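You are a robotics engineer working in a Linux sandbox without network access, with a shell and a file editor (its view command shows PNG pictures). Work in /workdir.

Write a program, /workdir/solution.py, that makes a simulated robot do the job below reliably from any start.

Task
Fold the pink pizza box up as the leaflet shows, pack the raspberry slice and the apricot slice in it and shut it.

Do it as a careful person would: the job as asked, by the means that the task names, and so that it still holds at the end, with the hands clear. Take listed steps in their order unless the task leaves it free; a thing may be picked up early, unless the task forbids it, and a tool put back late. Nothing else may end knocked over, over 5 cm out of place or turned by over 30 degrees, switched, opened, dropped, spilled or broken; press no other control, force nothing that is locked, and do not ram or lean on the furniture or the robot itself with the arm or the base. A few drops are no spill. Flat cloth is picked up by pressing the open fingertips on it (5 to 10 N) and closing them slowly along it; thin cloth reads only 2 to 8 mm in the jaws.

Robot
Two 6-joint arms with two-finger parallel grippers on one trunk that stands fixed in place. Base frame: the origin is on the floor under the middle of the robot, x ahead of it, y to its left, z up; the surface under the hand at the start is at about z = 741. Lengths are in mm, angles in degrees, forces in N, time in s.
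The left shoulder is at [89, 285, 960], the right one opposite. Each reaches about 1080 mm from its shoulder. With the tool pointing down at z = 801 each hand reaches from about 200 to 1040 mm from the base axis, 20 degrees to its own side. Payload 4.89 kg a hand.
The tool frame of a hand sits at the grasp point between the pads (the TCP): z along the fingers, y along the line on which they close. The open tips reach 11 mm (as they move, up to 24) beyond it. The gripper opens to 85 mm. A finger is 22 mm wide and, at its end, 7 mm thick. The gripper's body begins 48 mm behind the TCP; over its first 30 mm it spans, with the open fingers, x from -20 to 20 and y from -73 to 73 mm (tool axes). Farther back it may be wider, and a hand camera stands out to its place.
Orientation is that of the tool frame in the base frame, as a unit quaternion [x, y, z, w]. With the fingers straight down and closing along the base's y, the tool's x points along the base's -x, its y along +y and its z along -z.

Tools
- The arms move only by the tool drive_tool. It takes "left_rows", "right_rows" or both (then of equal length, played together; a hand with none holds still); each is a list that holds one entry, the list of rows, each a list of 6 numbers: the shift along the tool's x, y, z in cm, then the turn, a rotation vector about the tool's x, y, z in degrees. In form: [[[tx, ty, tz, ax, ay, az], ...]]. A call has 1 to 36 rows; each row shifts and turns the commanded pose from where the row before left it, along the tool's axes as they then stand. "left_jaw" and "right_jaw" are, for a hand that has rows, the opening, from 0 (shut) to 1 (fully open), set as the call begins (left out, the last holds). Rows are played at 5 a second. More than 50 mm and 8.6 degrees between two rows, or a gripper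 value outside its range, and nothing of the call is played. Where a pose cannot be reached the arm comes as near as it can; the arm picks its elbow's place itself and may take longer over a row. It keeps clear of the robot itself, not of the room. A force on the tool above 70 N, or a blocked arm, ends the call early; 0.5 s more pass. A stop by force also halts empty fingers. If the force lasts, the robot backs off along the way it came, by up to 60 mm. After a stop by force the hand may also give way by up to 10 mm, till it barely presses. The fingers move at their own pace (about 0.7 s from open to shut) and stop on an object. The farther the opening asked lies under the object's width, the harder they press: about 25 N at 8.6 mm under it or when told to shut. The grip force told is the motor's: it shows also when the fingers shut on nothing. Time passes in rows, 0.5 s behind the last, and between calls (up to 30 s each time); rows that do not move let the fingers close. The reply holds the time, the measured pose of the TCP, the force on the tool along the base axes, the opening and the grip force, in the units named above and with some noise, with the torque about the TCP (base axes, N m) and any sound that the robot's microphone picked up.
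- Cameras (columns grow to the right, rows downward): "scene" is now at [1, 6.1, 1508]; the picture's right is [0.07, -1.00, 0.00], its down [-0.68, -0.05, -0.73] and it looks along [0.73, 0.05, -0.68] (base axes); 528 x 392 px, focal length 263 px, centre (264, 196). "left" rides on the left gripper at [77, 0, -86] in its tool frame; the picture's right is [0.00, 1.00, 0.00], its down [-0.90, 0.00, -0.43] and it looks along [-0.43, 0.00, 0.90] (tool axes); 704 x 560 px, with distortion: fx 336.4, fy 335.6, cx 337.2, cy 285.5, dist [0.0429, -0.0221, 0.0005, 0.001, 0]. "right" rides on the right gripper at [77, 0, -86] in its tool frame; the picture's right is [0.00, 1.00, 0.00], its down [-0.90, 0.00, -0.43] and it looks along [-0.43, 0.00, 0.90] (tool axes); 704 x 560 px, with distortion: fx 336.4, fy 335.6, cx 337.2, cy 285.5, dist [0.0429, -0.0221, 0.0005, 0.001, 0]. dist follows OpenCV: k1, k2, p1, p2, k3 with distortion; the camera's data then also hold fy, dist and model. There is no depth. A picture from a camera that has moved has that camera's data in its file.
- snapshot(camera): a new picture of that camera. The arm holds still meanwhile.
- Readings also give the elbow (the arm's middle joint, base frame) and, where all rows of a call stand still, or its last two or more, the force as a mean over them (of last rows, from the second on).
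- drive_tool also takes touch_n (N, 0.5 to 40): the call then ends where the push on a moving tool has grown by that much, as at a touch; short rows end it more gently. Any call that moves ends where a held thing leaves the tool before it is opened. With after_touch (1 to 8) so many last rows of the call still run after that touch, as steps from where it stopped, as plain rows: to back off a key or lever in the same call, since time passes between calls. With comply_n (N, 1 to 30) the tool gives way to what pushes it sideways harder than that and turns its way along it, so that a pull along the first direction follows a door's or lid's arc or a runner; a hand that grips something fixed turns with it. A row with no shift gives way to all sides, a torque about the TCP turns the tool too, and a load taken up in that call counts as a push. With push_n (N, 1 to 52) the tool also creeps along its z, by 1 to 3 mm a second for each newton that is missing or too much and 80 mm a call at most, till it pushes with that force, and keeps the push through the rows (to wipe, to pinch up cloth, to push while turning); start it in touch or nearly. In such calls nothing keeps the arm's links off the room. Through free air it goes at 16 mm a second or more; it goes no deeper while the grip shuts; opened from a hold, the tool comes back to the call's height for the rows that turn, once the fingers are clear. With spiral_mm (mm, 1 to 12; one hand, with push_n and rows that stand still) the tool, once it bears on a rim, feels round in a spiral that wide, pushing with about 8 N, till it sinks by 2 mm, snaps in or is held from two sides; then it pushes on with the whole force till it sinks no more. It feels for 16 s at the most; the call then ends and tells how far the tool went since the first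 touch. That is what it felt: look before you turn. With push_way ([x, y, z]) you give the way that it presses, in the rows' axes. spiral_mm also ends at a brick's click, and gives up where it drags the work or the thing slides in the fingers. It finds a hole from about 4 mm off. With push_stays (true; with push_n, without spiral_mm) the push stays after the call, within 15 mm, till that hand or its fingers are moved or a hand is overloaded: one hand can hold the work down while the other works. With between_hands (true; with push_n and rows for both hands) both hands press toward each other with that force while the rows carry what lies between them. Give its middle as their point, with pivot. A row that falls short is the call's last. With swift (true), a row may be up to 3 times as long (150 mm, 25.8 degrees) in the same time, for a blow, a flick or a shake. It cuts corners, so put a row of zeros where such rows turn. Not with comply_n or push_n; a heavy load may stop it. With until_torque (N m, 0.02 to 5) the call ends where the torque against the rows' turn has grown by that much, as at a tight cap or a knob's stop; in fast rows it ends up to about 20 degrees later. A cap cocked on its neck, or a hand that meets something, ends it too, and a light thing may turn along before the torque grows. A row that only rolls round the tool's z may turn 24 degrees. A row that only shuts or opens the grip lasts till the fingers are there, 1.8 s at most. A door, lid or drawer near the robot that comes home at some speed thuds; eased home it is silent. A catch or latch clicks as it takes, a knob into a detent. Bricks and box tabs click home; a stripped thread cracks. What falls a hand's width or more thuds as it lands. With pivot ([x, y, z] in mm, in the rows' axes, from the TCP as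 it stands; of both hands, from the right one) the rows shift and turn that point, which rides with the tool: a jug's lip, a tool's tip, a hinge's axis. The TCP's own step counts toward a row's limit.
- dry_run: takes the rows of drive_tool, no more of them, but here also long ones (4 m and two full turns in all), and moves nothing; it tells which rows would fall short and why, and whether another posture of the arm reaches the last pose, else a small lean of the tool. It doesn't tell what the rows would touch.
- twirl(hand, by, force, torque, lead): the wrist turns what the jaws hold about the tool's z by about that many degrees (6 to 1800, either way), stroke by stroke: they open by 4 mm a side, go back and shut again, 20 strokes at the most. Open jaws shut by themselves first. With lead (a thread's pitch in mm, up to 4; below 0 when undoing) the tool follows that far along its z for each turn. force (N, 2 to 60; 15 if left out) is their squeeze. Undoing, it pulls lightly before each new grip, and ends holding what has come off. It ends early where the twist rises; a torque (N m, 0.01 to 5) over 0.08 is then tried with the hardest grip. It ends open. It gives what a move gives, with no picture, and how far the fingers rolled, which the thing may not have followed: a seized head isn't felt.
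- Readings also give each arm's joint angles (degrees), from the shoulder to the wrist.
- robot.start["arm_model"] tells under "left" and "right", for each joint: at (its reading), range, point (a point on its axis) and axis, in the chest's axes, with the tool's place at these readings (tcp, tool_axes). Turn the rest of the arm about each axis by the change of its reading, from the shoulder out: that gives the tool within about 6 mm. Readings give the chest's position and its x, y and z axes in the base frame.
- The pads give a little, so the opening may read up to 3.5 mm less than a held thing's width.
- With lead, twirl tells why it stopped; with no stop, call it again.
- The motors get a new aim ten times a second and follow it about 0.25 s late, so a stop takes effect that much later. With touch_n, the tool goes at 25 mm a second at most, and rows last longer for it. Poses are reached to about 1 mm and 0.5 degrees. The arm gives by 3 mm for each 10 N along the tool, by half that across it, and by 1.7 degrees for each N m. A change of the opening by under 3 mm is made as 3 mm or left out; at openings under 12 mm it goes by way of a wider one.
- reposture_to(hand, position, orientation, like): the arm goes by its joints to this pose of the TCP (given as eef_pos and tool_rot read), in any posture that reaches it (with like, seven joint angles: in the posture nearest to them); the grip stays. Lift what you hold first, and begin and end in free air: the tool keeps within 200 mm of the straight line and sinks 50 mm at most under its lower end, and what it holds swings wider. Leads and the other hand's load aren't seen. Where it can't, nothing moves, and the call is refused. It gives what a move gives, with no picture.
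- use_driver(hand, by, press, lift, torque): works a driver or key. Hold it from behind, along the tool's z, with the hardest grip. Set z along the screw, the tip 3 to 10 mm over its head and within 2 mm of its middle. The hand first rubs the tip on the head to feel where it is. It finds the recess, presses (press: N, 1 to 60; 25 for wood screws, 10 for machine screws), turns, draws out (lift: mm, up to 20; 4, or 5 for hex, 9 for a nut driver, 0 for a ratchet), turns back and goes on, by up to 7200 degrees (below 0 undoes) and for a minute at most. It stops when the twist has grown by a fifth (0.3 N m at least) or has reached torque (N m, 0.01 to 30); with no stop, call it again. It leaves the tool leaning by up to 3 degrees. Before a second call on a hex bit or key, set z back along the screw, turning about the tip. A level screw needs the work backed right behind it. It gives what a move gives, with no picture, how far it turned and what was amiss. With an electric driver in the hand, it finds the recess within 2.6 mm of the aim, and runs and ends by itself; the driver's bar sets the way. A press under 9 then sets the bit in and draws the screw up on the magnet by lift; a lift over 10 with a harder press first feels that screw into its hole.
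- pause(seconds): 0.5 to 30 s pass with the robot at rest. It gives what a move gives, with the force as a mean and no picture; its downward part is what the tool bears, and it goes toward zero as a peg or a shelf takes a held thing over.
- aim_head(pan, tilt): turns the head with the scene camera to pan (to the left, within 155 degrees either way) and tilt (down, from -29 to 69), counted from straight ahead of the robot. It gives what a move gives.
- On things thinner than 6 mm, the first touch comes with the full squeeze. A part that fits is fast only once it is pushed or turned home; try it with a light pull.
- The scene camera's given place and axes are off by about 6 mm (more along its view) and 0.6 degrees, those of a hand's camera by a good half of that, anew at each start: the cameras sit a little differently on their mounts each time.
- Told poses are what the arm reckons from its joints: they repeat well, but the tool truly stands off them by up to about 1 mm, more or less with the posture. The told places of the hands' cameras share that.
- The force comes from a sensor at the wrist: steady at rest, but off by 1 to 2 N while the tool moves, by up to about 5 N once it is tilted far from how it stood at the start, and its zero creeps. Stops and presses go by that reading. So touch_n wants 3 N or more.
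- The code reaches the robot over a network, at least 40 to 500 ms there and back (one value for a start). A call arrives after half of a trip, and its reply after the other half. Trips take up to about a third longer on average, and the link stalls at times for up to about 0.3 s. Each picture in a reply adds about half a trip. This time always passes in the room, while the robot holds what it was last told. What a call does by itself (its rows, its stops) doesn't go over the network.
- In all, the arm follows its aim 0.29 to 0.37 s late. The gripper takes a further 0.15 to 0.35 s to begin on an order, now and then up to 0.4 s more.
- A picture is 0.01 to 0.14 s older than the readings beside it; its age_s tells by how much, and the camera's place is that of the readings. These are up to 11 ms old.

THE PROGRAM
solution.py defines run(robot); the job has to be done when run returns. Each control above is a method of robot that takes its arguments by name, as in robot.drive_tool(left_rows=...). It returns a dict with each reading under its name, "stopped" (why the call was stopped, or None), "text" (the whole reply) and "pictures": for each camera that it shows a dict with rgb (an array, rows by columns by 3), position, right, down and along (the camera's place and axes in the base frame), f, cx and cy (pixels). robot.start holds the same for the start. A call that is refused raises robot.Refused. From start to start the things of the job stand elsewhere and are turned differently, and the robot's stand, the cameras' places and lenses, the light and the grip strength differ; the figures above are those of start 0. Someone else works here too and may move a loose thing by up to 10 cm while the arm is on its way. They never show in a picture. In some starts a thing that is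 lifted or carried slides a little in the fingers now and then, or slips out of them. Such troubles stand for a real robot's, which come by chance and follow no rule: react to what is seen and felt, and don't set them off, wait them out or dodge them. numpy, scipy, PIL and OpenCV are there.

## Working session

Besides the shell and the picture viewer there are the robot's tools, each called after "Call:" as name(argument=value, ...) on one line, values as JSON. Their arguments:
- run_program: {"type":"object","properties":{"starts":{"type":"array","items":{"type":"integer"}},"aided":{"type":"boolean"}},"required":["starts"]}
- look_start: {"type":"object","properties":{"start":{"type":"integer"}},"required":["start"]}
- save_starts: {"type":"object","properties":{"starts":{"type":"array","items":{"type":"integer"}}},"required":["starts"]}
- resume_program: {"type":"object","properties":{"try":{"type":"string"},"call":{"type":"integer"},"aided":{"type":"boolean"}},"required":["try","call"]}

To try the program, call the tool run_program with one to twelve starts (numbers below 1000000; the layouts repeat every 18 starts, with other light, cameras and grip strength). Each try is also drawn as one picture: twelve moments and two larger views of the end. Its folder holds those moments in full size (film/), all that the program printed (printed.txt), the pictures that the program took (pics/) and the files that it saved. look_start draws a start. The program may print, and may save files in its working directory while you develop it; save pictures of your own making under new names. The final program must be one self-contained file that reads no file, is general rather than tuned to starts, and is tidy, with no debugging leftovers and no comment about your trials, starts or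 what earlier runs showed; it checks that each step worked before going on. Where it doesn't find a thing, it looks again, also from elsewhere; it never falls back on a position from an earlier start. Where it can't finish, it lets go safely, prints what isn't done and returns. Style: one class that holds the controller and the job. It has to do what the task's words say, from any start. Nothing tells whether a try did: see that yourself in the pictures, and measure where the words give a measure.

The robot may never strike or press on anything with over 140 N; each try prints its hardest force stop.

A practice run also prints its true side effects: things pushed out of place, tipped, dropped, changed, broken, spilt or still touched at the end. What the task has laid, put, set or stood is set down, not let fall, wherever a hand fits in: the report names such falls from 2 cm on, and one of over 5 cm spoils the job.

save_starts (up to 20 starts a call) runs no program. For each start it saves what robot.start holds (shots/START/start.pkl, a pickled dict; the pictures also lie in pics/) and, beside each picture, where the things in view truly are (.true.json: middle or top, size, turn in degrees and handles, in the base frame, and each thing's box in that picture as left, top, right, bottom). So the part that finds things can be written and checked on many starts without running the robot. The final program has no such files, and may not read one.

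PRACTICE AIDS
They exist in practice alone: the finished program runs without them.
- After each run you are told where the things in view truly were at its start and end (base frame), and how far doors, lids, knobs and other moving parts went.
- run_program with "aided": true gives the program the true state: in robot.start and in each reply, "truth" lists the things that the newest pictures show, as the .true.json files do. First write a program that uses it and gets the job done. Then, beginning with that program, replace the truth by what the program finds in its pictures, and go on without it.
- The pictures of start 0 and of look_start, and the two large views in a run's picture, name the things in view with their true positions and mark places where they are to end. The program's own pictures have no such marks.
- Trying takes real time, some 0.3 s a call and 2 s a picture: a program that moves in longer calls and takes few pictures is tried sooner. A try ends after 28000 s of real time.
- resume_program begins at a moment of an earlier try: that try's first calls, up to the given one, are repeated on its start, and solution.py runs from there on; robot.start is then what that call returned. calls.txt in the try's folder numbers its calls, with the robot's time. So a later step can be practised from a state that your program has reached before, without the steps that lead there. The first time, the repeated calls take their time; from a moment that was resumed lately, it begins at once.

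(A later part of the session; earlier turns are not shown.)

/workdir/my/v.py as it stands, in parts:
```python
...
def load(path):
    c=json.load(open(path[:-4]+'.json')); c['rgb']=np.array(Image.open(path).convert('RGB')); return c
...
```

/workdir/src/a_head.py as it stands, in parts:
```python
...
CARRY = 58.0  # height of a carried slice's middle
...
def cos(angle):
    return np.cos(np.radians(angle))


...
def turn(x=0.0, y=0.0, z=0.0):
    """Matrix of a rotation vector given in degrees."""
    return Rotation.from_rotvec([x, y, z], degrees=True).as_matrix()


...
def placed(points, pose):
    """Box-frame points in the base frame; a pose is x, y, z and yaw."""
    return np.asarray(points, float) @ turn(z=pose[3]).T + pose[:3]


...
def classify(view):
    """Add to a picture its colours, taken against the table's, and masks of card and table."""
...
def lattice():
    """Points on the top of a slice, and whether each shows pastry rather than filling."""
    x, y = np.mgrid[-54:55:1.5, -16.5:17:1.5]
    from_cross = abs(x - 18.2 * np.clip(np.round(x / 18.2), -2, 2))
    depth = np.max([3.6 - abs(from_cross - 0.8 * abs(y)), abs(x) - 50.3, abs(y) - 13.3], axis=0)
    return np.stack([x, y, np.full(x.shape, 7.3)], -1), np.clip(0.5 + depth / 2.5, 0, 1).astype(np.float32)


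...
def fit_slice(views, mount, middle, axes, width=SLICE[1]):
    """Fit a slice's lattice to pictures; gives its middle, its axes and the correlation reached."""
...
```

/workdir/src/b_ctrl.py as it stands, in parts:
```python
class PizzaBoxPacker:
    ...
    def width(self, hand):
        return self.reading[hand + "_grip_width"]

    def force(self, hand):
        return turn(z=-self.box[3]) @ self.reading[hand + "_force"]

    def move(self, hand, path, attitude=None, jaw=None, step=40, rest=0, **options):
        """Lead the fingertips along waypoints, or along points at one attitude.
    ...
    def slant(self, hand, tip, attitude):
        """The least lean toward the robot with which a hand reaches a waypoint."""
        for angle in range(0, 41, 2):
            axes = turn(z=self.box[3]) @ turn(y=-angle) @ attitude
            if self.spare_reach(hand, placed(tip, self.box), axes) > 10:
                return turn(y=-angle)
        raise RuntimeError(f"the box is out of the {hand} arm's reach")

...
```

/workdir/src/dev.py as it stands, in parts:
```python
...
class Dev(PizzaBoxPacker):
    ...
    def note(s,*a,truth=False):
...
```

```bash
cd /workdir && cat src/d_pack.py; cat src/dev.py; cat my/build.sh; cat my/resume.py
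```

```text
    # ----- Packing -----

    def slices(self, hand, view, around, reach):
        """Box-frame poses of the slices in a hand's picture."""
        found = find_slices(view, self.mount[hand], placed(around, self.box), reach)
        found = [self.in_box_frame(*pose) for pose in found]
        self.note("slices", *[[*middle, *Rotation.from_matrix(axes).as_euler("ZYX", degrees=True)] for middle, axes in found])
        return [(middle, axes) for middle, axes in found if 0 < middle[2] < 65 and axes[2, 2] > 0.7]

    def loose_slice(self):
        """Look along the table for the nearest slice that lies outside the box."""
        for x, y in ((70, -270), (50, -430), (130, -150), (-50, -200), (130, -350), (-50, -400), (40, -580)):
            view = self.picture_from("right", (x, y, 150), tool(0, 10, 180))
            found = [pose for pose in self.slices("right", view, (x, y, 20), 230) if abs(pose[0][:2]).max() > 75]
            if found:
                return min(found, key=lambda pose: np.linalg.norm(pose[0]))
        raise RuntimeError("a slice was not found")

    def choose_grip(self, middle, axes, place):
        """The hand, and its lean along the slice, that reach both a slice and its place most easily."""
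        options = []
        for hand, cost in (("right", 0), ("left", 22)):
            for lean in range(0, 36, 5):
                for flipped in (axes, axes @ turn(z=180)):
                    grip = tool(0, lean, 180)
                    spare = [self.spare_reach(hand, placed((*tip[:2], 60), self.box), turn(z=self.box[3]) @ attitude)
                             for tip, attitude in ((middle, flipped @ grip), (place, grip))]
                    if min(spare) > 10:
                        outward = flipped[:, 0] @ unit(middle - self.shoulder(hand))
                        options.append((cost + lean - 5 * outward, hand, flipped, grip))
        if not options:
            raise RuntimeError("a slice lies out of reach")
        return min(options, key=lambda option: option[0])[1:]

    def pick(self, hand, middle, axes, grip):
        """Take a slice by its long sides, barely squeezing it. Tells whether it is held."""
        attitude = axes @ grip
        self.rise(hand, 200 if hand == "left" else 110)
        self.hover(hand, [(*middle[:2], self.waypoint(hand)[0][2])], self.reachable(hand, middle + 200 * UP, attitude), jaw=44)
        views = [self.picture_from(hand, middle + offset, attitude)
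                 for offset in (axes @ (15, 30, 0) + 70 * UP, 38 * UP)]
        *pose, match = fit_slice(views, self.mount[hand], placed(middle, self.box), turn(z=self.box[3]) @ axes)
        found, axes = self.in_box_frame(*pose)
        self.note("close", match, found - middle, found, Rotation.from_matrix(axes).as_euler("ZYX", degrees=True))
        if match < 0.7:
            return False
        attitude = axes @ grip
        tip = found + axes[:, 2] * (FINGER * abs(grip[2, 0]) - 5.5)
        tip[2] = max(tip[2], 1.5 + FINGER * abs(attitude[2, 0]) + 29 * abs(attitude[2, 1]))
        self.hover(hand, [tip + 24 * axes[:, 2]], attitude, step=15)
        self.move(hand, [tip], attitude, step=6, rest=2)
        self.note("down", self.force(hand))
        for opening in (39, 35.5, 32, 29):
            self.move(hand, [tip], attitude, jaw=opening, rest=5)
            self.note("grip", opening, self.width(hand), self.reading[hand + "_gripper_force"], self.force(hand))
            if opening < 34 and self.reading[hand + "_gripper_force"] > 0.9:
                return self.move(hand, [(*tip[:2], CARRY + tip[2] - found[2])], attitude, step=10)
        return False

    def put(self, hand, place, grip):
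        """Carry the held slice low over the front wall and set it down on the box's floor."""
        level = (FINGER * abs(grip[2, 0]) - 5.5) * UP
        before = np.array([0, -120, CARRY])
        if not self.hover(hand, [before + level], grip, step=20):
            return
        view = self.picture(hand)
        *pose, match = fit_slice([view], self.mount[hand], placed(before, self.box), turn(z=self.box[3]))
        if not self.locate(hand, view):
            self.look(hand, station=(-10, -60, 150))
            self.hover(hand, [before + level], grip, step=20)
        (middle, axes), (tip, attitude) = self.in_box_frame(*pose), self.waypoint(hand)
        self.note("held", match, middle, Rotation.from_matrix(axes).as_euler("ZYX", degrees=True), self.reading[hand + "_gripper_force"])
        if match > 0.6:
            level, grip = (tip - middle) @ axes, axes.T @ attitude
        if self.hover(hand, [before + level, (*place[:2], CARRY) + level], grip, step=20):
            self.move(hand, [place + level], grip, step=8, rest=2)
            self.note("put", self.force(hand), self.reading[hand + "_gripper_force"])

    def pack(self):
        places = [np.array([0, y, CARD + SLICE[2] / 2]) for y in (27, -26)]
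        self.park("left")
        for _ in range(8):
            view = self.look("right", station=(10, -20, 150))
            inside = [pose for pose in self.slices("right", view, places[0], 100) if abs(pose[0][:2]).max() <= 75]

            def lies_at(pose, place):
                return (abs(pose[0] - place) < (18, 8, 7)).all() and abs(pose[1][0, 0]) > cos(8)

            vacant = [place for place in places if not any(lies_at(pose, place) for pose in inside)]
            if not vacant:
                return
            astray = [pose for pose in inside if not any(lies_at(pose, place) for place in places)]
            middle, axes = max(astray, key=lambda pose: pose[0][2]) if astray else self.loose_slice()
            hand, axes, grip = self.choose_grip(middle, axes, vacant[0])
            self.note("choice", hand, np.degrees(np.arcsin(abs(grip[2, 0]))))
            if hand == "left":
                self.park("right")
            if self.pick(hand, middle, axes, grip):
                self.put(hand, vacant[0], grip)
            self.move(hand, [self.waypoint(hand)], jaw=40, rest=6)
            self.rise(hand, 200 if hand == "left" else 110)
            if hand == "left":
                self.park("left")
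        raise RuntimeError("the slices could not be packed")

    # ----- Shutting -----

    def shut(self):
        def behind(back, slope, distance, lean):
            return on_lid(back, slope, distance) + OPEN / 2 * np.array([0, cos(lean), -sin(lean)]), tool(0, lean, 90)

        def rock(lean, y=70.6, z=30):
            return (0, y - OPEN / 2 * cos(lean), z + OPEN / 2 * sin(lean)), tool(0, lean, 90)

        self.hold_down("right", (0, -76, 38.3), tool(90, 15, -90), 22, 90)
        self.look("left", "back", "lid", station=(-10, 150, 250))
        self.hover("left", [((0, 300, 230), tool(0, 30, 90)), ((0, 290, 90), tool(0, 45, 90)), behind(35, 40, 115, 45)], jaw=OPEN)
        self.move("left", [behind(*place) for place in ((45, 52, 115, 45), (60, 70, 112, 45), (75, 90, 108, 45),
                           (88, 110, 100, 45), (90, 125, 92, 42), (90, 140, 84, 40))] + [rock(36, 72)], step=15, rest=2)
        self.note("lid", self.force("left"), truth=True)
        tip, attitude = self.waypoint("right")
        self.aim["right"] = self.measured("right")
        self.hover("right", [tip + (0, -4, 25), tip + (0, -30, 35)], attitude, step=10)
        self.note("left go", self.force("left"), truth=True)
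        attitude = self.stance("right", 90, 3, -90)
        self.hover("right", [(0, -108, 58)], attitude)
        self.move("left", [rock(30), rock(25)], step=8, rest=2)
        self.picture("left"); self.picture("right")
        self.note("rock25", self.force("left"), truth=True)

        def face(y, z):
            return 0, y - FINGER, z + 7 * abs(attitude[2, 1])

        self.move("right", [face(-80, 58), face(-70, 53), face(-63, 49), face(-54, 47)], attitude, step=4, rest=2)
        self.note("flap", self.force("right"), truth=True)
        self.move("left", [rock(22), rock(19)], step=3, rest=2)
        self.note("rock19", self.force("left"), truth=True)
        self.move("right", [face(-61, 47)], attitude)
        self.move("left", [rock(16), rock(14)], step=3, rest=2)
        self.note("rock14", self.force("left"), truth=True)
        self.move("right", [face(-90, 60)], attitude, step=10)
        self.move("left", [rock(12), rock(10)], step=3, rest=2)
        self.note("rock10", self.force("left"), truth=True)
        self.move("left", [rock(10, 75, 36), rock(10, 85, 60), rock(10, 150, 160)], step=15)
        self.angles.update({"back": 87, "lid": 92, "flap": 85, "near wing": 88, "far wing": 88})
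        self.look("left", "lid")
        self.picture_from("right", (0, -120, 60), tool(90, 30, -90))
        self.park("left")
        self.park("right")
        self.note("end", truth=True)


import sys, pickle, traceback
NAMES={'left side':'nS','right side':'fS','left back ear':'nB','right back ear':'fB','left front ear':'nF','right front ear':'fF','front wall':'front','wall top':'top','inner wall':'inner','back wall':'back','lid':'lid','lid flap':'flap','left lid wing':'nW','right lid wing':'fW'}
def fmt(x):
    if isinstance(x,(bool,np.bool_,str)) or x is None: return str(x)
    if isinstance(x,dict): return ' '.join(f'{k}={fmt(v)}' for k,v in x.items())
    if isinstance(x,(list,tuple,np.ndarray)): return '['+' '.join(fmt(v) for v in x)+']'
    return f'{round(float(x),2 if 0<x<1 else 1):g}'
class Dev(PizzaBoxPacker):
    def __init__(s,robot):
        sys.stdout=open('log.txt','w',buffering=1); np.set_printoptions(suppress=True,precision=1,linewidth=200)
        super().__init__(robot); s.n=0; s.T={}; s.shown={}; s.fresh=False
    def keep(s,r):
        s.T.update({t['name'].replace('pink pizza box','').strip():t for t in r.get('truth',[])}); s.fresh=True
    def picture(s,camera):
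        r=s.robot.snapshot(camera=camera); s.n+=1; s.keep(r)
        pickle.dump(dict(view=r['pictures'][camera],truth=dict(s.T),box=s.box,angles=dict(s.angles),mount=s.mount[camera]),open(f'v{s.n:03d}_{camera}.pkl','wb'))
        return classify(r['pictures'][camera])
    def note(s,*a,truth=False):
        if truth and s.T and s.verbose: s.keep(s.robot.snapshot(camera='scene'))
        x={}
        if s.fresh and '' in s.T:
            s.fresh=False; t=s.T['']; d=np.array([*(turn(z=-s.box[3])@(t['centre']-s.box[:3]))[:2],t['yaw']-s.box[3]])
            if abs(d-s.shown.get('off',0)).max()>1.3: x['OFF']=s.shown['off']=d
            for k,n in NAMES.items():
                if k in s.T and abs(s.T[k]['now']-s.shown.get(k,0))>1: x[n]=s.shown[k]=s.T[k]['now']
        print(fmt(s.reading['clock']),f'v{s.n}' if a[0] in('look','calibrate') else '',*map(fmt,a),'|' if x else '',fmt(x))
    verbose=True
    def mark(s,name):
        st=dict(aim=s.aim,opening=s.opening,mount=s.mount,box=s.box,angles=s.angles,clock=s.reading['clock'])
        pickle.dump(st,open(f'state_{name}.pkl','wb')); print('==',name,s.reading['clock'])
    def stages(s,*names):
        try:
            for n in names: s.mark(n); getattr(s,n)()
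            s.mark('end')
        except Exception as e:
            print('FAILED',repr(e),traceback.format_exc()[-500:] if not isinstance(e,RuntimeError) else '')
    def restore(s,path):
        st=pickle.load(open(path,'rb')) if isinstance(path,str) else pickle.loads(path); st.pop('clock'); s.__dict__.update(st); s.keep(s.robot.snapshot(camera='scene'))
cd /workdir; cat src/a_head.py src/b_ctrl.py src/c_job.py src/d_pack.py src/dev.py > solution.py 2>/dev/null; cat >> solution.py
import sys,pickle,subprocess,re
run,stages=sys.argv[1],sys.argv[2:]
f=f'/workdir/runs/{run}/state_{stages[0]}.pkl'; b=open(f,'rb').read(); c=pickle.loads(b)['clock']
if stages[0]=='end': stages=stages[1:]
n=[l.split()[0] for l in open(f'/workdir/runs/{run}/calls.txt') if re.match(r'\d+ [\d.]+ s',l) and abs(float(l.split()[1])-c)<.06]
print('call',n)
subprocess.run(['sh','/workdir/my/build.sh'],input=f"def run(robot):\n    s=Dev(robot); s.restore({b!r})\n    s.stages(*{stages!r})\n",text=True)
```

```bash
cd /workdir && for s in 2 19 8; do echo "--- $s"; cut -c1-170 runs/035_start$s/log.txt | head -24; done; ls runs/034_start2 | head -50; cut -c1-200 runs/034_start2/log.txt | head -70
```

```text
--- 2
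raspberry slice 10
width 32.6
33.8 (34.3, 0.0) (34.3, 0.1) up 0.5 0 width 32.5
33.2 (33.1, 0.4) (33.5, 0.9) up 5.5 0 width 32.5
32.6 (32.8, 1.0) (32.8, 1.2) up 7.5 0 width 32.4
32 (32.0, 0.9) (32.0, 1.0) up 7.5 0 width 32.5
31.4 (31.6, 1.7) (31.6, 2.0) up 7.5 0 width 32.5
apricot slice 15
width 32.2
33.8 (33.5, 0.4) (33.9, 0.4) up 8.5 0 width 32.2
33.2 (33.9, 0.6) (33.9, 0.7) up 7.5 0 width 32.2
32.6 (31.2, 2.1) (31.2, 1.4) up 8.5 0 width 32.1
32 (31.2, 2.2) (31.2, 1.9) up 7.5 0 width 32.2
31.4 (31.6, 1.4) (31.6, 1.3) up 7.5 0 width 32.2
--- 19
raspberry slice 0
width 33.0
33.8 (34.5, 0.1) (34.5, 0.1) up -0.5 0 width 33.0
33.2 (33.5, 0.5) (33.5, 0.9) up 4.5 0 width 33.0
32.6 (32.8, 1.1) (32.8, 1.0) up 7.5 0 width 33.0
32 (32.5, 1.2) (32.5, 1.1) up 7.5 0 width 33.0
31.4 (32.0, 1.6) (32.0, 1.9) up 7.5 0 width 33.0
apricot slice 15
width 32.3
33.8 (34.0, 0.0) (34.0, 0.3) up 7.5 0 width 32.5
33.2 (33.2, 1.0) (33.2, 0.3) up 6.5 0 width 32.4
32.6 (31.5, 1.8) (31.5, 1.8) up 7.5 0 width 32.4
32 (31.5, 2.3) (31.5, 1.4) up 7.5 0 width 32.4
31.4 (32.0, 1.6) (32.0, 2.3) up 7.5 0 width 32.3
--- 8
raspberry slice 0
width 33.1
33.8 (33.9, 0.1) (34.6, 0.1) up 0.5 0 width 33.0
33.2 (33.6, 1.4) (33.6, 0.6) up 6.5 0 width 33.1
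32.6 (32.6, 1.3) (32.6, 1.2) up 8.5 0 width 33.1
32 (32.0, 1.4) (32.0, 1.3) up 8.5 0 width 33.1
31.4 (31.7, 1.8) (31.7, 1.4) up 7.5 0 width 33.1
apricot slice 15
width 32.3
33.8 (33.6, 0.3) (33.9, 1.0) up 7.5 0 width 32.4
33.2 (33.9, 0.4) (33.9, 0.8) up 8.5 0 width 32.3
32.6 (33.6, 0.1) (33.6, 0.1) up 0.5 0 width 30.9
32 (32.0, 0.4) (31.7, 0.9) up 6.5 0 width 30.8
31.4 (32.0, 1.2) (32.0, 1.4) up 8.5 0 width 30.8
calls.txt
film
film.png
log.txt
pics
printed.txt
solution.py
state_pack.pkl
v001_right.pkl
v002_right.pkl
v003_right.pkl
v004_right.pkl
v005_right.pkl
v006_right.pkl
v007_right.pkl
v008_right.pkl
v009_right.pkl
v010_right.pkl
v011_right.pkl
v012_right.pkl
v013_right.pkl
v014_right.pkl
v015_right.pkl
v016_right.pkl
v017_right.pkl
v018_right.pkl
== pack 502.5
511.5 v1 look right 0.98 [-1.6 -0.6 -0.2] [] | nS=88.3 fS=88.3 nB=83.6 fB=83.6 nF=89.6 fF=89.5 front=89.2 top=82.6 inner=96.3 back=41.9 lid=11.2 flap=44.8 nW=90 fW=92.3
511.5  slices  
514.6  slices [150 -337.9 17.1 22.1 -0.4 1.6] [186.2 -210.4 17 144 1.3 0.66]  
514.6  choice right 15  
521.4  close 0.9 [-2.7 -0.1 3.2] [183.4 -210.5 20.2] [-35.3 0.23 1.7]  
525.1  down [-0.8 0.77 0.6]  
527.2  grip 39 39.8 0.2 [-0.6 0.1 0.8]  
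529.2  grip 35.5 35.5 0 [-0.8 -0 0.6]  
531.1  grip 32 32 0.2 [-1 0.24 1.1]  
533.1  grip 29 29.6 1.3 [-1.1 -0.1 0.3]  
537.8 v5 look right 1 [0.44 0.29 0.04] []  
537.8  held 0.74 [12.7 -119.7 49.7] [-0.2 -6.2 -1.4] 0.9  
543.4  put [-1.1 0.52 0.1] 1.9  
548.9 v6 look right 0.99 [-0.2 -0.4 -0] []  
548.9  slices [-11.2 26.5 6.4 179.6 2.2 16.3]  
551.7  slices [150.7 -338 16.5 22.8 -1.5 1.7]  
551.7  choice right 0  
558.2  close 0.45 [-2.6 1.5 2.1] [148.1 -336.5 18.6] [22 -0.3 2.3]  
565.3 v10 look right 0.98 [-0.3 0.01 -0] []  
565.3  slices [-11.2 26.4 6.4 179.7 2.2 16.1]  
568.2  slices [140.9 -258.4 18.2 23.5 -0 0.81]  
568.2  choice right 0  
574.9  close 0.92 [-1.8 0.37 2.3] [139.1 -258 20.4] [23.4 0.82 2.1]  
578.6  down [-1.2 0.31 1]  
580.8  grip 39 39.4 0 [-0.8 0.06 0.7]  
582.7  grip 35.5 35.1 0.1 [-1.1 0.22 0.3]  
584.7  grip 32 31.6 2.2 [-0.8 0.28 1.5]  
589.2 v14 look right 0.76 [0.18 -0.1 -0] []  
589.2  held 0.84 [4.5 -119.5 52.6] [-0 -4.3 -3.4] 2.1  
594.4  put [-0.8 0.47 -0.2] 2.7  
599.7 v15 look right 1 [-0 -1 0.06] []  
599.7  slices [-2.5 -25.9 4.1 -179.6 2.5 -7] [-11.1 26.6 6.2 179.6 2.4 16.4]  
599.7  choice right 0  
605.7  close 0.86 [-1.3 -0.6 5.3] [-3.7 -26.5 9.5] [0.26 -0.1 -0.4]  
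609.4  down [-0.8 0.77 0.5]  
611.8  grip 39 39.4 0.1 [-1 0.64 0.4]  
613.7  grip 35.5 35.1 0 [-1.2 0.5 0.5]  
615.7  grip 32 31.2 3.3 [-1.1 -0.4 1]  
619.4 v18 look right 0.93 [-0.3 -1.6 -0.4] []  
619.4  held 0.81 [4.1 -117.3 54.4] [0.47 -4.3 1.8] 2.5  
FAILED RuntimeError('the right arm was held up (a pose is out of reach)') 
```

```bash
cd /workdir && cat my/t5.py; cat > my/t6.py <<'E'
import pickle,sys,numpy as np
exec(open('/workdir/src/a_head.py').read())
np.set_printoptions(suppress=True,precision=1,linewidth=200)
for f in sys.argv[1:]:
    d=pickle.load(open(f,'rb')); v=classify(d['view'])
    for n,t in d['truth'].items():
        if 'slice' not in n: continue
        c=np.array(t['centre']); 
        if np.linalg.norm(c-v['position'])>170: continue
        print(f[-14:],n,turn(z=-d['box'][3])@(c-d['box'][:3]),{k:t[k] for k in t if k not in('name','centre','box')})
        for w in (27,28.5,30,31,32.5,34):
            p,a,m=fit_slice([v],d['mount'],c,turn(z=d['box'][3]),w)
            print('  ',w,round(m,3),turn(z=-d['box'][3])@(p-c),Rotation.from_matrix(turn(z=-d['box'][3])@a).as_euler('ZYX',degrees=True))
E
python3 my/t6.py runs/034_start2/v005_right.pkl runs/034_start2/v014_right.pkl runs/034_start2/v018_right.pkl
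```

```text
import pickle,time,glob,sys
exec(open('src/a_head.py').read()); np.set_printoptions(suppress=True,precision=1)
for f in sys.argv[1:]:
    d=pickle.load(open(f,'rb')); v=classify(d['view']); m=d['mount']; T=d['truth']
    if isinstance(T,list): T={t['name']:t for t in T}
    S=[t for k,t in T.items() if 'slice' in k]; t0=time.time()
    if not S: continue
    g=np.array([*np.mean([t['centre'][:2] for t in S],0),d['box'][2]+20.5]); out=[]
    for c,A in find_slices(v,m,g,150):
        t=min(S,key=lambda t:np.linalg.norm(c-t['centre'])); out.append(f"{t['name'][:4]} {c-t['centre']} {Rotation.from_matrix(A).as_euler('ZYX',degrees=True)[1:]} {t['tilt']} q{fit_slice([v],m,c,A)[2]:.2f}")
    print(f[5:-4],*out,round(time.time()-t0,1),sep=' | ')
v005_right.pkl raspberry slice [   0.4 -119.3   58.7] {'size': [110.0, 34.0, 17.0], 'yaw': 170.0, 'tilt': 1, 'foot_top_z': [799.0, 817.0]}
   27 0.851 [-3.8 -0.1  3.1] [-0.2  1.5 -1.2]
   28.5 0.846 [-0.8 -0.   0.9] [-0.2  0.1 -1.1]
   30 0.828 [ 3.2 -0.  -2. ] [-0.1 -1.7 -1.3]
   31 0.811 [ 5.4  0.  -3.7] [-0.1 -2.8 -1.1]
   32.5 0.777 [ 8.5  0.  -6. ] [-0.2 -4.4 -1.1]
   34 0.736 [12.8  0.  -9. ] [-0.1 -6.2 -1.4]
v014_right.pkl apricot slice [   0.5 -119.2   57.7] {'size': [110.0, 34.0, 17.0], 'yaw': -10.0, 'tilt': 2, 'foot_top_z': [797.0, 816.0]}
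   27 0.858 [-4.1 -0.1  5.4] [ 0.3  3.7 -1.2]
   28.5 0.895 [-1.2 -0.1  1.8] [ 0.2  1.6 -1.4]
   30 0.909 [ 0.1 -0.2 -0. ] [ 0.1  0.  -1.8]
   31 0.902 [ 1.3 -0.2 -1.5] [ 0.1 -1.1 -2. ]
   32.5 0.88 [ 3.2 -0.2 -3.9] [ 0.1 -3.  -2.3]
   34 0.839 [ 4.1 -0.4 -5.2] [-0.  -4.3 -3.4]
v018_right.pkl apricot slice [  -1.7 -119.5   59.7] {'size': [110.0, 34.0, 17.0], 'yaw': -10.0, 'tilt': 0, 'foot_top_z': [800.0, 818.0]}
   27 0.836 [-2.8  0.4  4.6] [-0.1  4.  -0. ]
   28.5 0.875 [-1.   0.4  2.2] [-0.   2.2  0.3]
   30 0.883 [0.4 0.4 0.3] [-0.   0.7  0.4]
   31 0.876 [ 2.2  0.4 -1.9] [-0.  -0.9  0.3]
   32.5 0.852 [ 3.7  0.4 -3.8] [ 0.  -2.6  0.7]
   34 0.808 [ 4.9  0.6 -5.3] [ 0.1 -4.3  1.8]
```

```bash
cd /workdir && python3 - <<'E'
import re
a=open('src/a_head.py').read()
a=a.replace("""    return np.stack([x, y, np.full(x.shape, 7.3)], -1), np.clip(0.5 + depth / 2.5, 0, 1).astype(np.float32)""","""    return (np.stack([x, 0.955 * y, np.full(x.shape, 7.3)], -1),
            np.clip(0.5 + depth / 2.5, 0, 1).astype(np.float32))""")
open('src/a_head.py','w').write(a)
d=open('src/d_pack.py').read()
d=d.replace("""        for opening in (39, 35.5, 32, 29):
            self.move(hand, [tip], attitude, jaw=opening, rest=5)
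            self.note("grip", opening, self.width(hand), self.reading[hand + "_gripper_force"], self.force(hand))
            if opening < 34 and self.reading[hand + "_gripper_force"] > 0.9:
""","""        self.move(hand, [tip], attitude, jaw=39.8, rest=5)
        for opening in (32.7, 32, 31.2, 30.4, 29.6):
            for jaw in (opening + 3.5, opening):
                self.move(hand, [tip], attitude, jaw=jaw, rest=5)
            self.note("grip", opening, self.width(hand), self.reading[hand + "_gripper_force"], self.force(hand))
            if self.reading[hand + "_gripper_force"] > 0.7:
""")
d=d.replace("""placed(before, self.box), turn(z=self.box[3]))
""","""placed(before, self.box), turn(z=self.box[3]),
                                 self.width(hand))
""")
d=d.replace("""        if match > 0.6:
            level, grip = (tip - middle) @ axes, axes.T @ attitude
""","""        if match > 0.7 and (np.linalg.norm(middle - before) > 4 or axes[0, 0] < cos(4)):
            level, grip = (tip - middle) @ axes, axes.T @ attitude
        grip = self.slant(hand, (*place[:2], CARRY) + level, grip) @ grip
""")
d=d.replace("(18, 8, 7)","(16, 8, 10)").replace("if min(spare) > 10:","if min(spare) > 15:")
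open('src/d_pack.py','w').write(d)
E
python3 my/resume.py 033_start2 end pack shut
```

```text
call ['261']
```

Call:
resume_program(try="033_start2", call=261, aided=true)

```text
start 2: the program ran to its end; ended at 651 s after 95 calls; force stops 0; side effects: none; picture: runs/036_start2/film.png
truly, at the start (base frame, mm): pink pizza box middle [826.0, 133.0, 751.0], turned -17.0 degrees; raspberry slice middle [915.0, -62.0, 770.0], turned 135.0 degrees; pink pizza box inside top [826.0, 135.0, 752.0], turned -17.0 degrees; apricot slice middle [859.0, -180.0, 770.0], turned 12.0 degrees; pink pizza box left back ear middle [754.0, 246.0, 751.0], turned to 0.0 degrees (shut 90.0, open 0.0); pink pizza box left side middle [729.0, 162.0, 751.0], turned to 0.0 degrees (shut 90.0, open 0.0); pink pizza box left lid wing middle [788.0, 327.0, 751.0], turned to 0.0 degrees (shut 90.0, open 0.0); pink pizza box left front ear middle [703.0, 76.0, 751.0], turned to -0.0 degrees (shut 90.0, open 0.0); pink pizza box back wall middle [851.0, 218.0, 751.0], turned to -0.0 degrees (shut 90.0, open 0.0); pink pizza box lid middle [875.0, 298.0, 751.0], turned to 0.0 degrees (shut 90.0, open 0.0); pink pizza box front wall middle [800.0, 48.0, 751.0], turned to -0.0 degrees (shut 90.0, open 0.0); pink pizza box wall top middle [794.0, 26.0, 751.0], turned to 0.0 degrees (shut 90.0, open 0.0); pastry board middle [852.0, -136.0, 755.0], turned -81.0 degrees; pink pizza box inner wall middle [787.0, 4.0, 751.0], turned to 0.0 degrees (shut 90.0, open 0.0); pink pizza box lid flap middle [897.0, 374.0, 751.0], turned to 0.0 degrees (shut 90.0, open 0.0); pink pizza box right back ear middle [947.0, 189.0, 751.0], turned to 0.0 degrees (shut 90.0, open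 0.0)
truly, at the end (base frame, mm): pink pizza box middle [771.0, 173.0, 751.0], turned -9.0 degrees; pink pizza box inside top [771.0, 175.0, 752.0], turned -9.0 degrees
truly, parts that move: pink pizza box left back ear turns from 90 (shut) to 0 (open) degrees: 0 at the start, 0 to 90.1 on the way, 89.2 at the end; pink pizza box left side turns from 90 (shut) to 0 (open) degrees: 0 at the start, 0 to 88.5 on the way, 88.5 at the end; pink pizza box left lid wing turns from 90 (shut) to 0 (open) degrees: 0 at the start, 0 to 90 on the way, 89.9 at the end; pink pizza box left front ear turns from 90 (shut) to 0 (open) degrees: -0 at the start, -0 to 89.9 on the way, 89.5 at the end; pink pizza box back wall turns from 90 (shut) to 0 (open) degrees: -0 at the start, -0 to 90.6 on the way, 86.5 at the end; pink pizza box lid turns from 90 (shut) to 0 (open) degrees: 0 at the start, 0 to 90.6 on the way, 90.6 at the end; pink pizza box front wall turns from 90 (shut) to 0 (open) degrees: -0 at the start, -0 to 89.4 on the way, 89.2 at the end; pink pizza box wall top turns from 90 (shut) to 0 (open) degrees: 0 at the start, 0 to 82.6 on the way, 82.6 at the end
```

```bash
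cd /workdir && cut -c1-200 runs/036_start2/log.txt | head -70
```

```text
== pack 502.5
511.5 v1 look right 0.99 [-1.5 -0.9 -0.2] [] | nS=88.3 fS=88.3 nB=83.6 fB=83.6 nF=89.6 front=89.2 top=82.6 inner=96.3 back=41.9 lid=11.2 flap=44.8 nW=90 fW=92.3
511.5  slices  
514.4  slices [147 -336.7 20.7 21.2 1 -0.5] [183.9 -210.3 19.3 144.8 0.07 -1.8]  
514.4  choice right 20  
521.2  close 0.9 [-2.1 0.85 2.9] [181.9 -209.4 22.2] [-35.5 1.3 0.32]  
524.7  down [-1 0.03 0.8]  
530.8  grip 32.7 32.8 1 [-1.1 0.62 0.2]  
535.7 v5 look right 0.94 [0.64 0.4 0.03] []  
535.7  held 0.84 [-0.7 -120.8 58.5] [0.02 -1 -0.2] 0.9  
541.2  put [-0.1 0.08 1.9] 1.3  
546.7 v6 look right 0.99 [-0.8 -0 -0] []  
546.7  slices [2.7 27.3 10.4 -179.6 -1.5 1.7]  
549.7  slices [148.9 -337.6 19.1 21.9 -0.1 -0.7]  
549.7  choice right 5  
556.1  close 0.45 [-0.6 0.66 0.22] [148.2 -336.9 19.3] [21.6 0.46 -1.5]  
563 v10 look right 0.99 [0.1 -0.2 0.05] []  
563  slices [2.8 27.4 10.4 -179.7 -1.4 1.6]  
565.9  slices [135.8 -259.1 24.3 22.8 2.2 -0.8]  
565.9  choice right 5  
572.2  close 0.93 [2.2 0.59 -2.7] [138 -258.5 21.6] [23.1 1.8 0.1]  
575.8  down [-0.9 0.26 0.4]  
581.8  grip 32.7 32.8 1 [-0.8 0.28 1.1]  
586.3 v14 look right 0.76 [-0.3 0.43 0.12] []  
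586.3  held 0.88 [0.54 -119.7 58.1] [0.15 -1 -0.1] 1.1  
591.5  put [-1.3 0.49 -0.1] 0.5  
597 v15 look right 0.99 [0.27 -0.3 -0.2] []  
597  slices [2.8 27.4 10.2 -179.6 -1.4 1.5] [1.8 -25 9.1 179.8 -0.9 0.16]  
== shut 597.0
606.1 v16 look left 0.95 [0.8 0.23 0.26] [40.5 12.5]  
614.4  lid [0.31 2.4 -0.4] | nB=90.1 fB=90.1 back=90.6 lid=59.2
616.9  left go [-0.8 1.2 0.1]  
620.1  rock25 [0.64 1 0.5] | OFF=[0.02 -3.9 0.51] lid=71
624.8  flap [-0.7 -3.7 0.3] | OFF=[0.68 -1.8 -0.5] nB=88.9 back=84.2 lid=75.7 flap=101
626.7  rock19 [-1.3 2.8 1.9] | lid=80.7 flap=105.2
629.5  rock14 [-0.5 1.9 1.1] | back=86 lid=86.3 flap=89.4
632.9  rock10 [-0 1.2 1.8] | OFF=[0.02 -3.9 0.51] lid=90.5 flap=87.8
637.7 v19 look left 0.99 [0.93 -3.5 0.16] [93.2] | OFF=[-1.5 -0.7 0.35]
650.8  end  
== end 650.8
```

View /workdir/runs/036_start2/film.png

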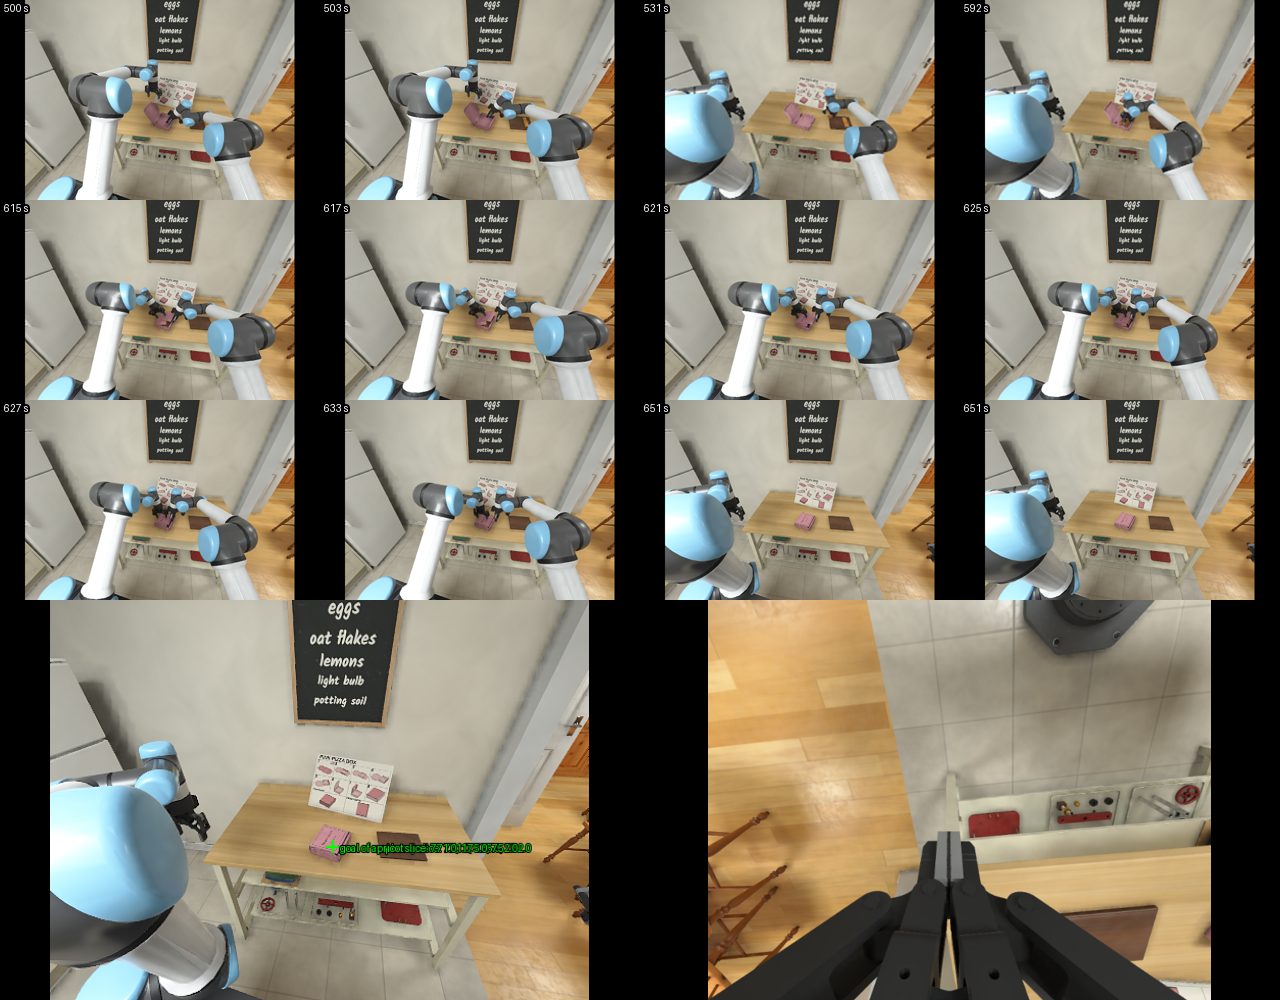

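```bash
cd /workdir && cat > my/sheet.py <<'E'
import pickle,sys,numpy as np,cv2
ims=[pickle.load(open(f,'rb'))['view']['rgb'][...,::-1] for f in sys.argv[2:]]
ims=[cv2.resize(np.ascontiguousarray(i,np.uint8),(704,560)) for i in ims]
n=2 if len(ims)<5 else 3
while len(ims)%n: ims.append(ims[0]*0)
im=np.vstack([np.hstack(ims[i:i+n]) for i in range(0,len(ims),n)])
if n==3: im=cv2.resize(im,None,fx=.7,fy=.7,interpolation=cv2.INTER_AREA)
cv2.imwrite(sys.argv[1],im)
E
python3 my/sheet.py /tmp/s036.png runs/036_start2/v01[789]*.pkl runs/036_start2/v020*.pkl
```

```text
(no output)
```

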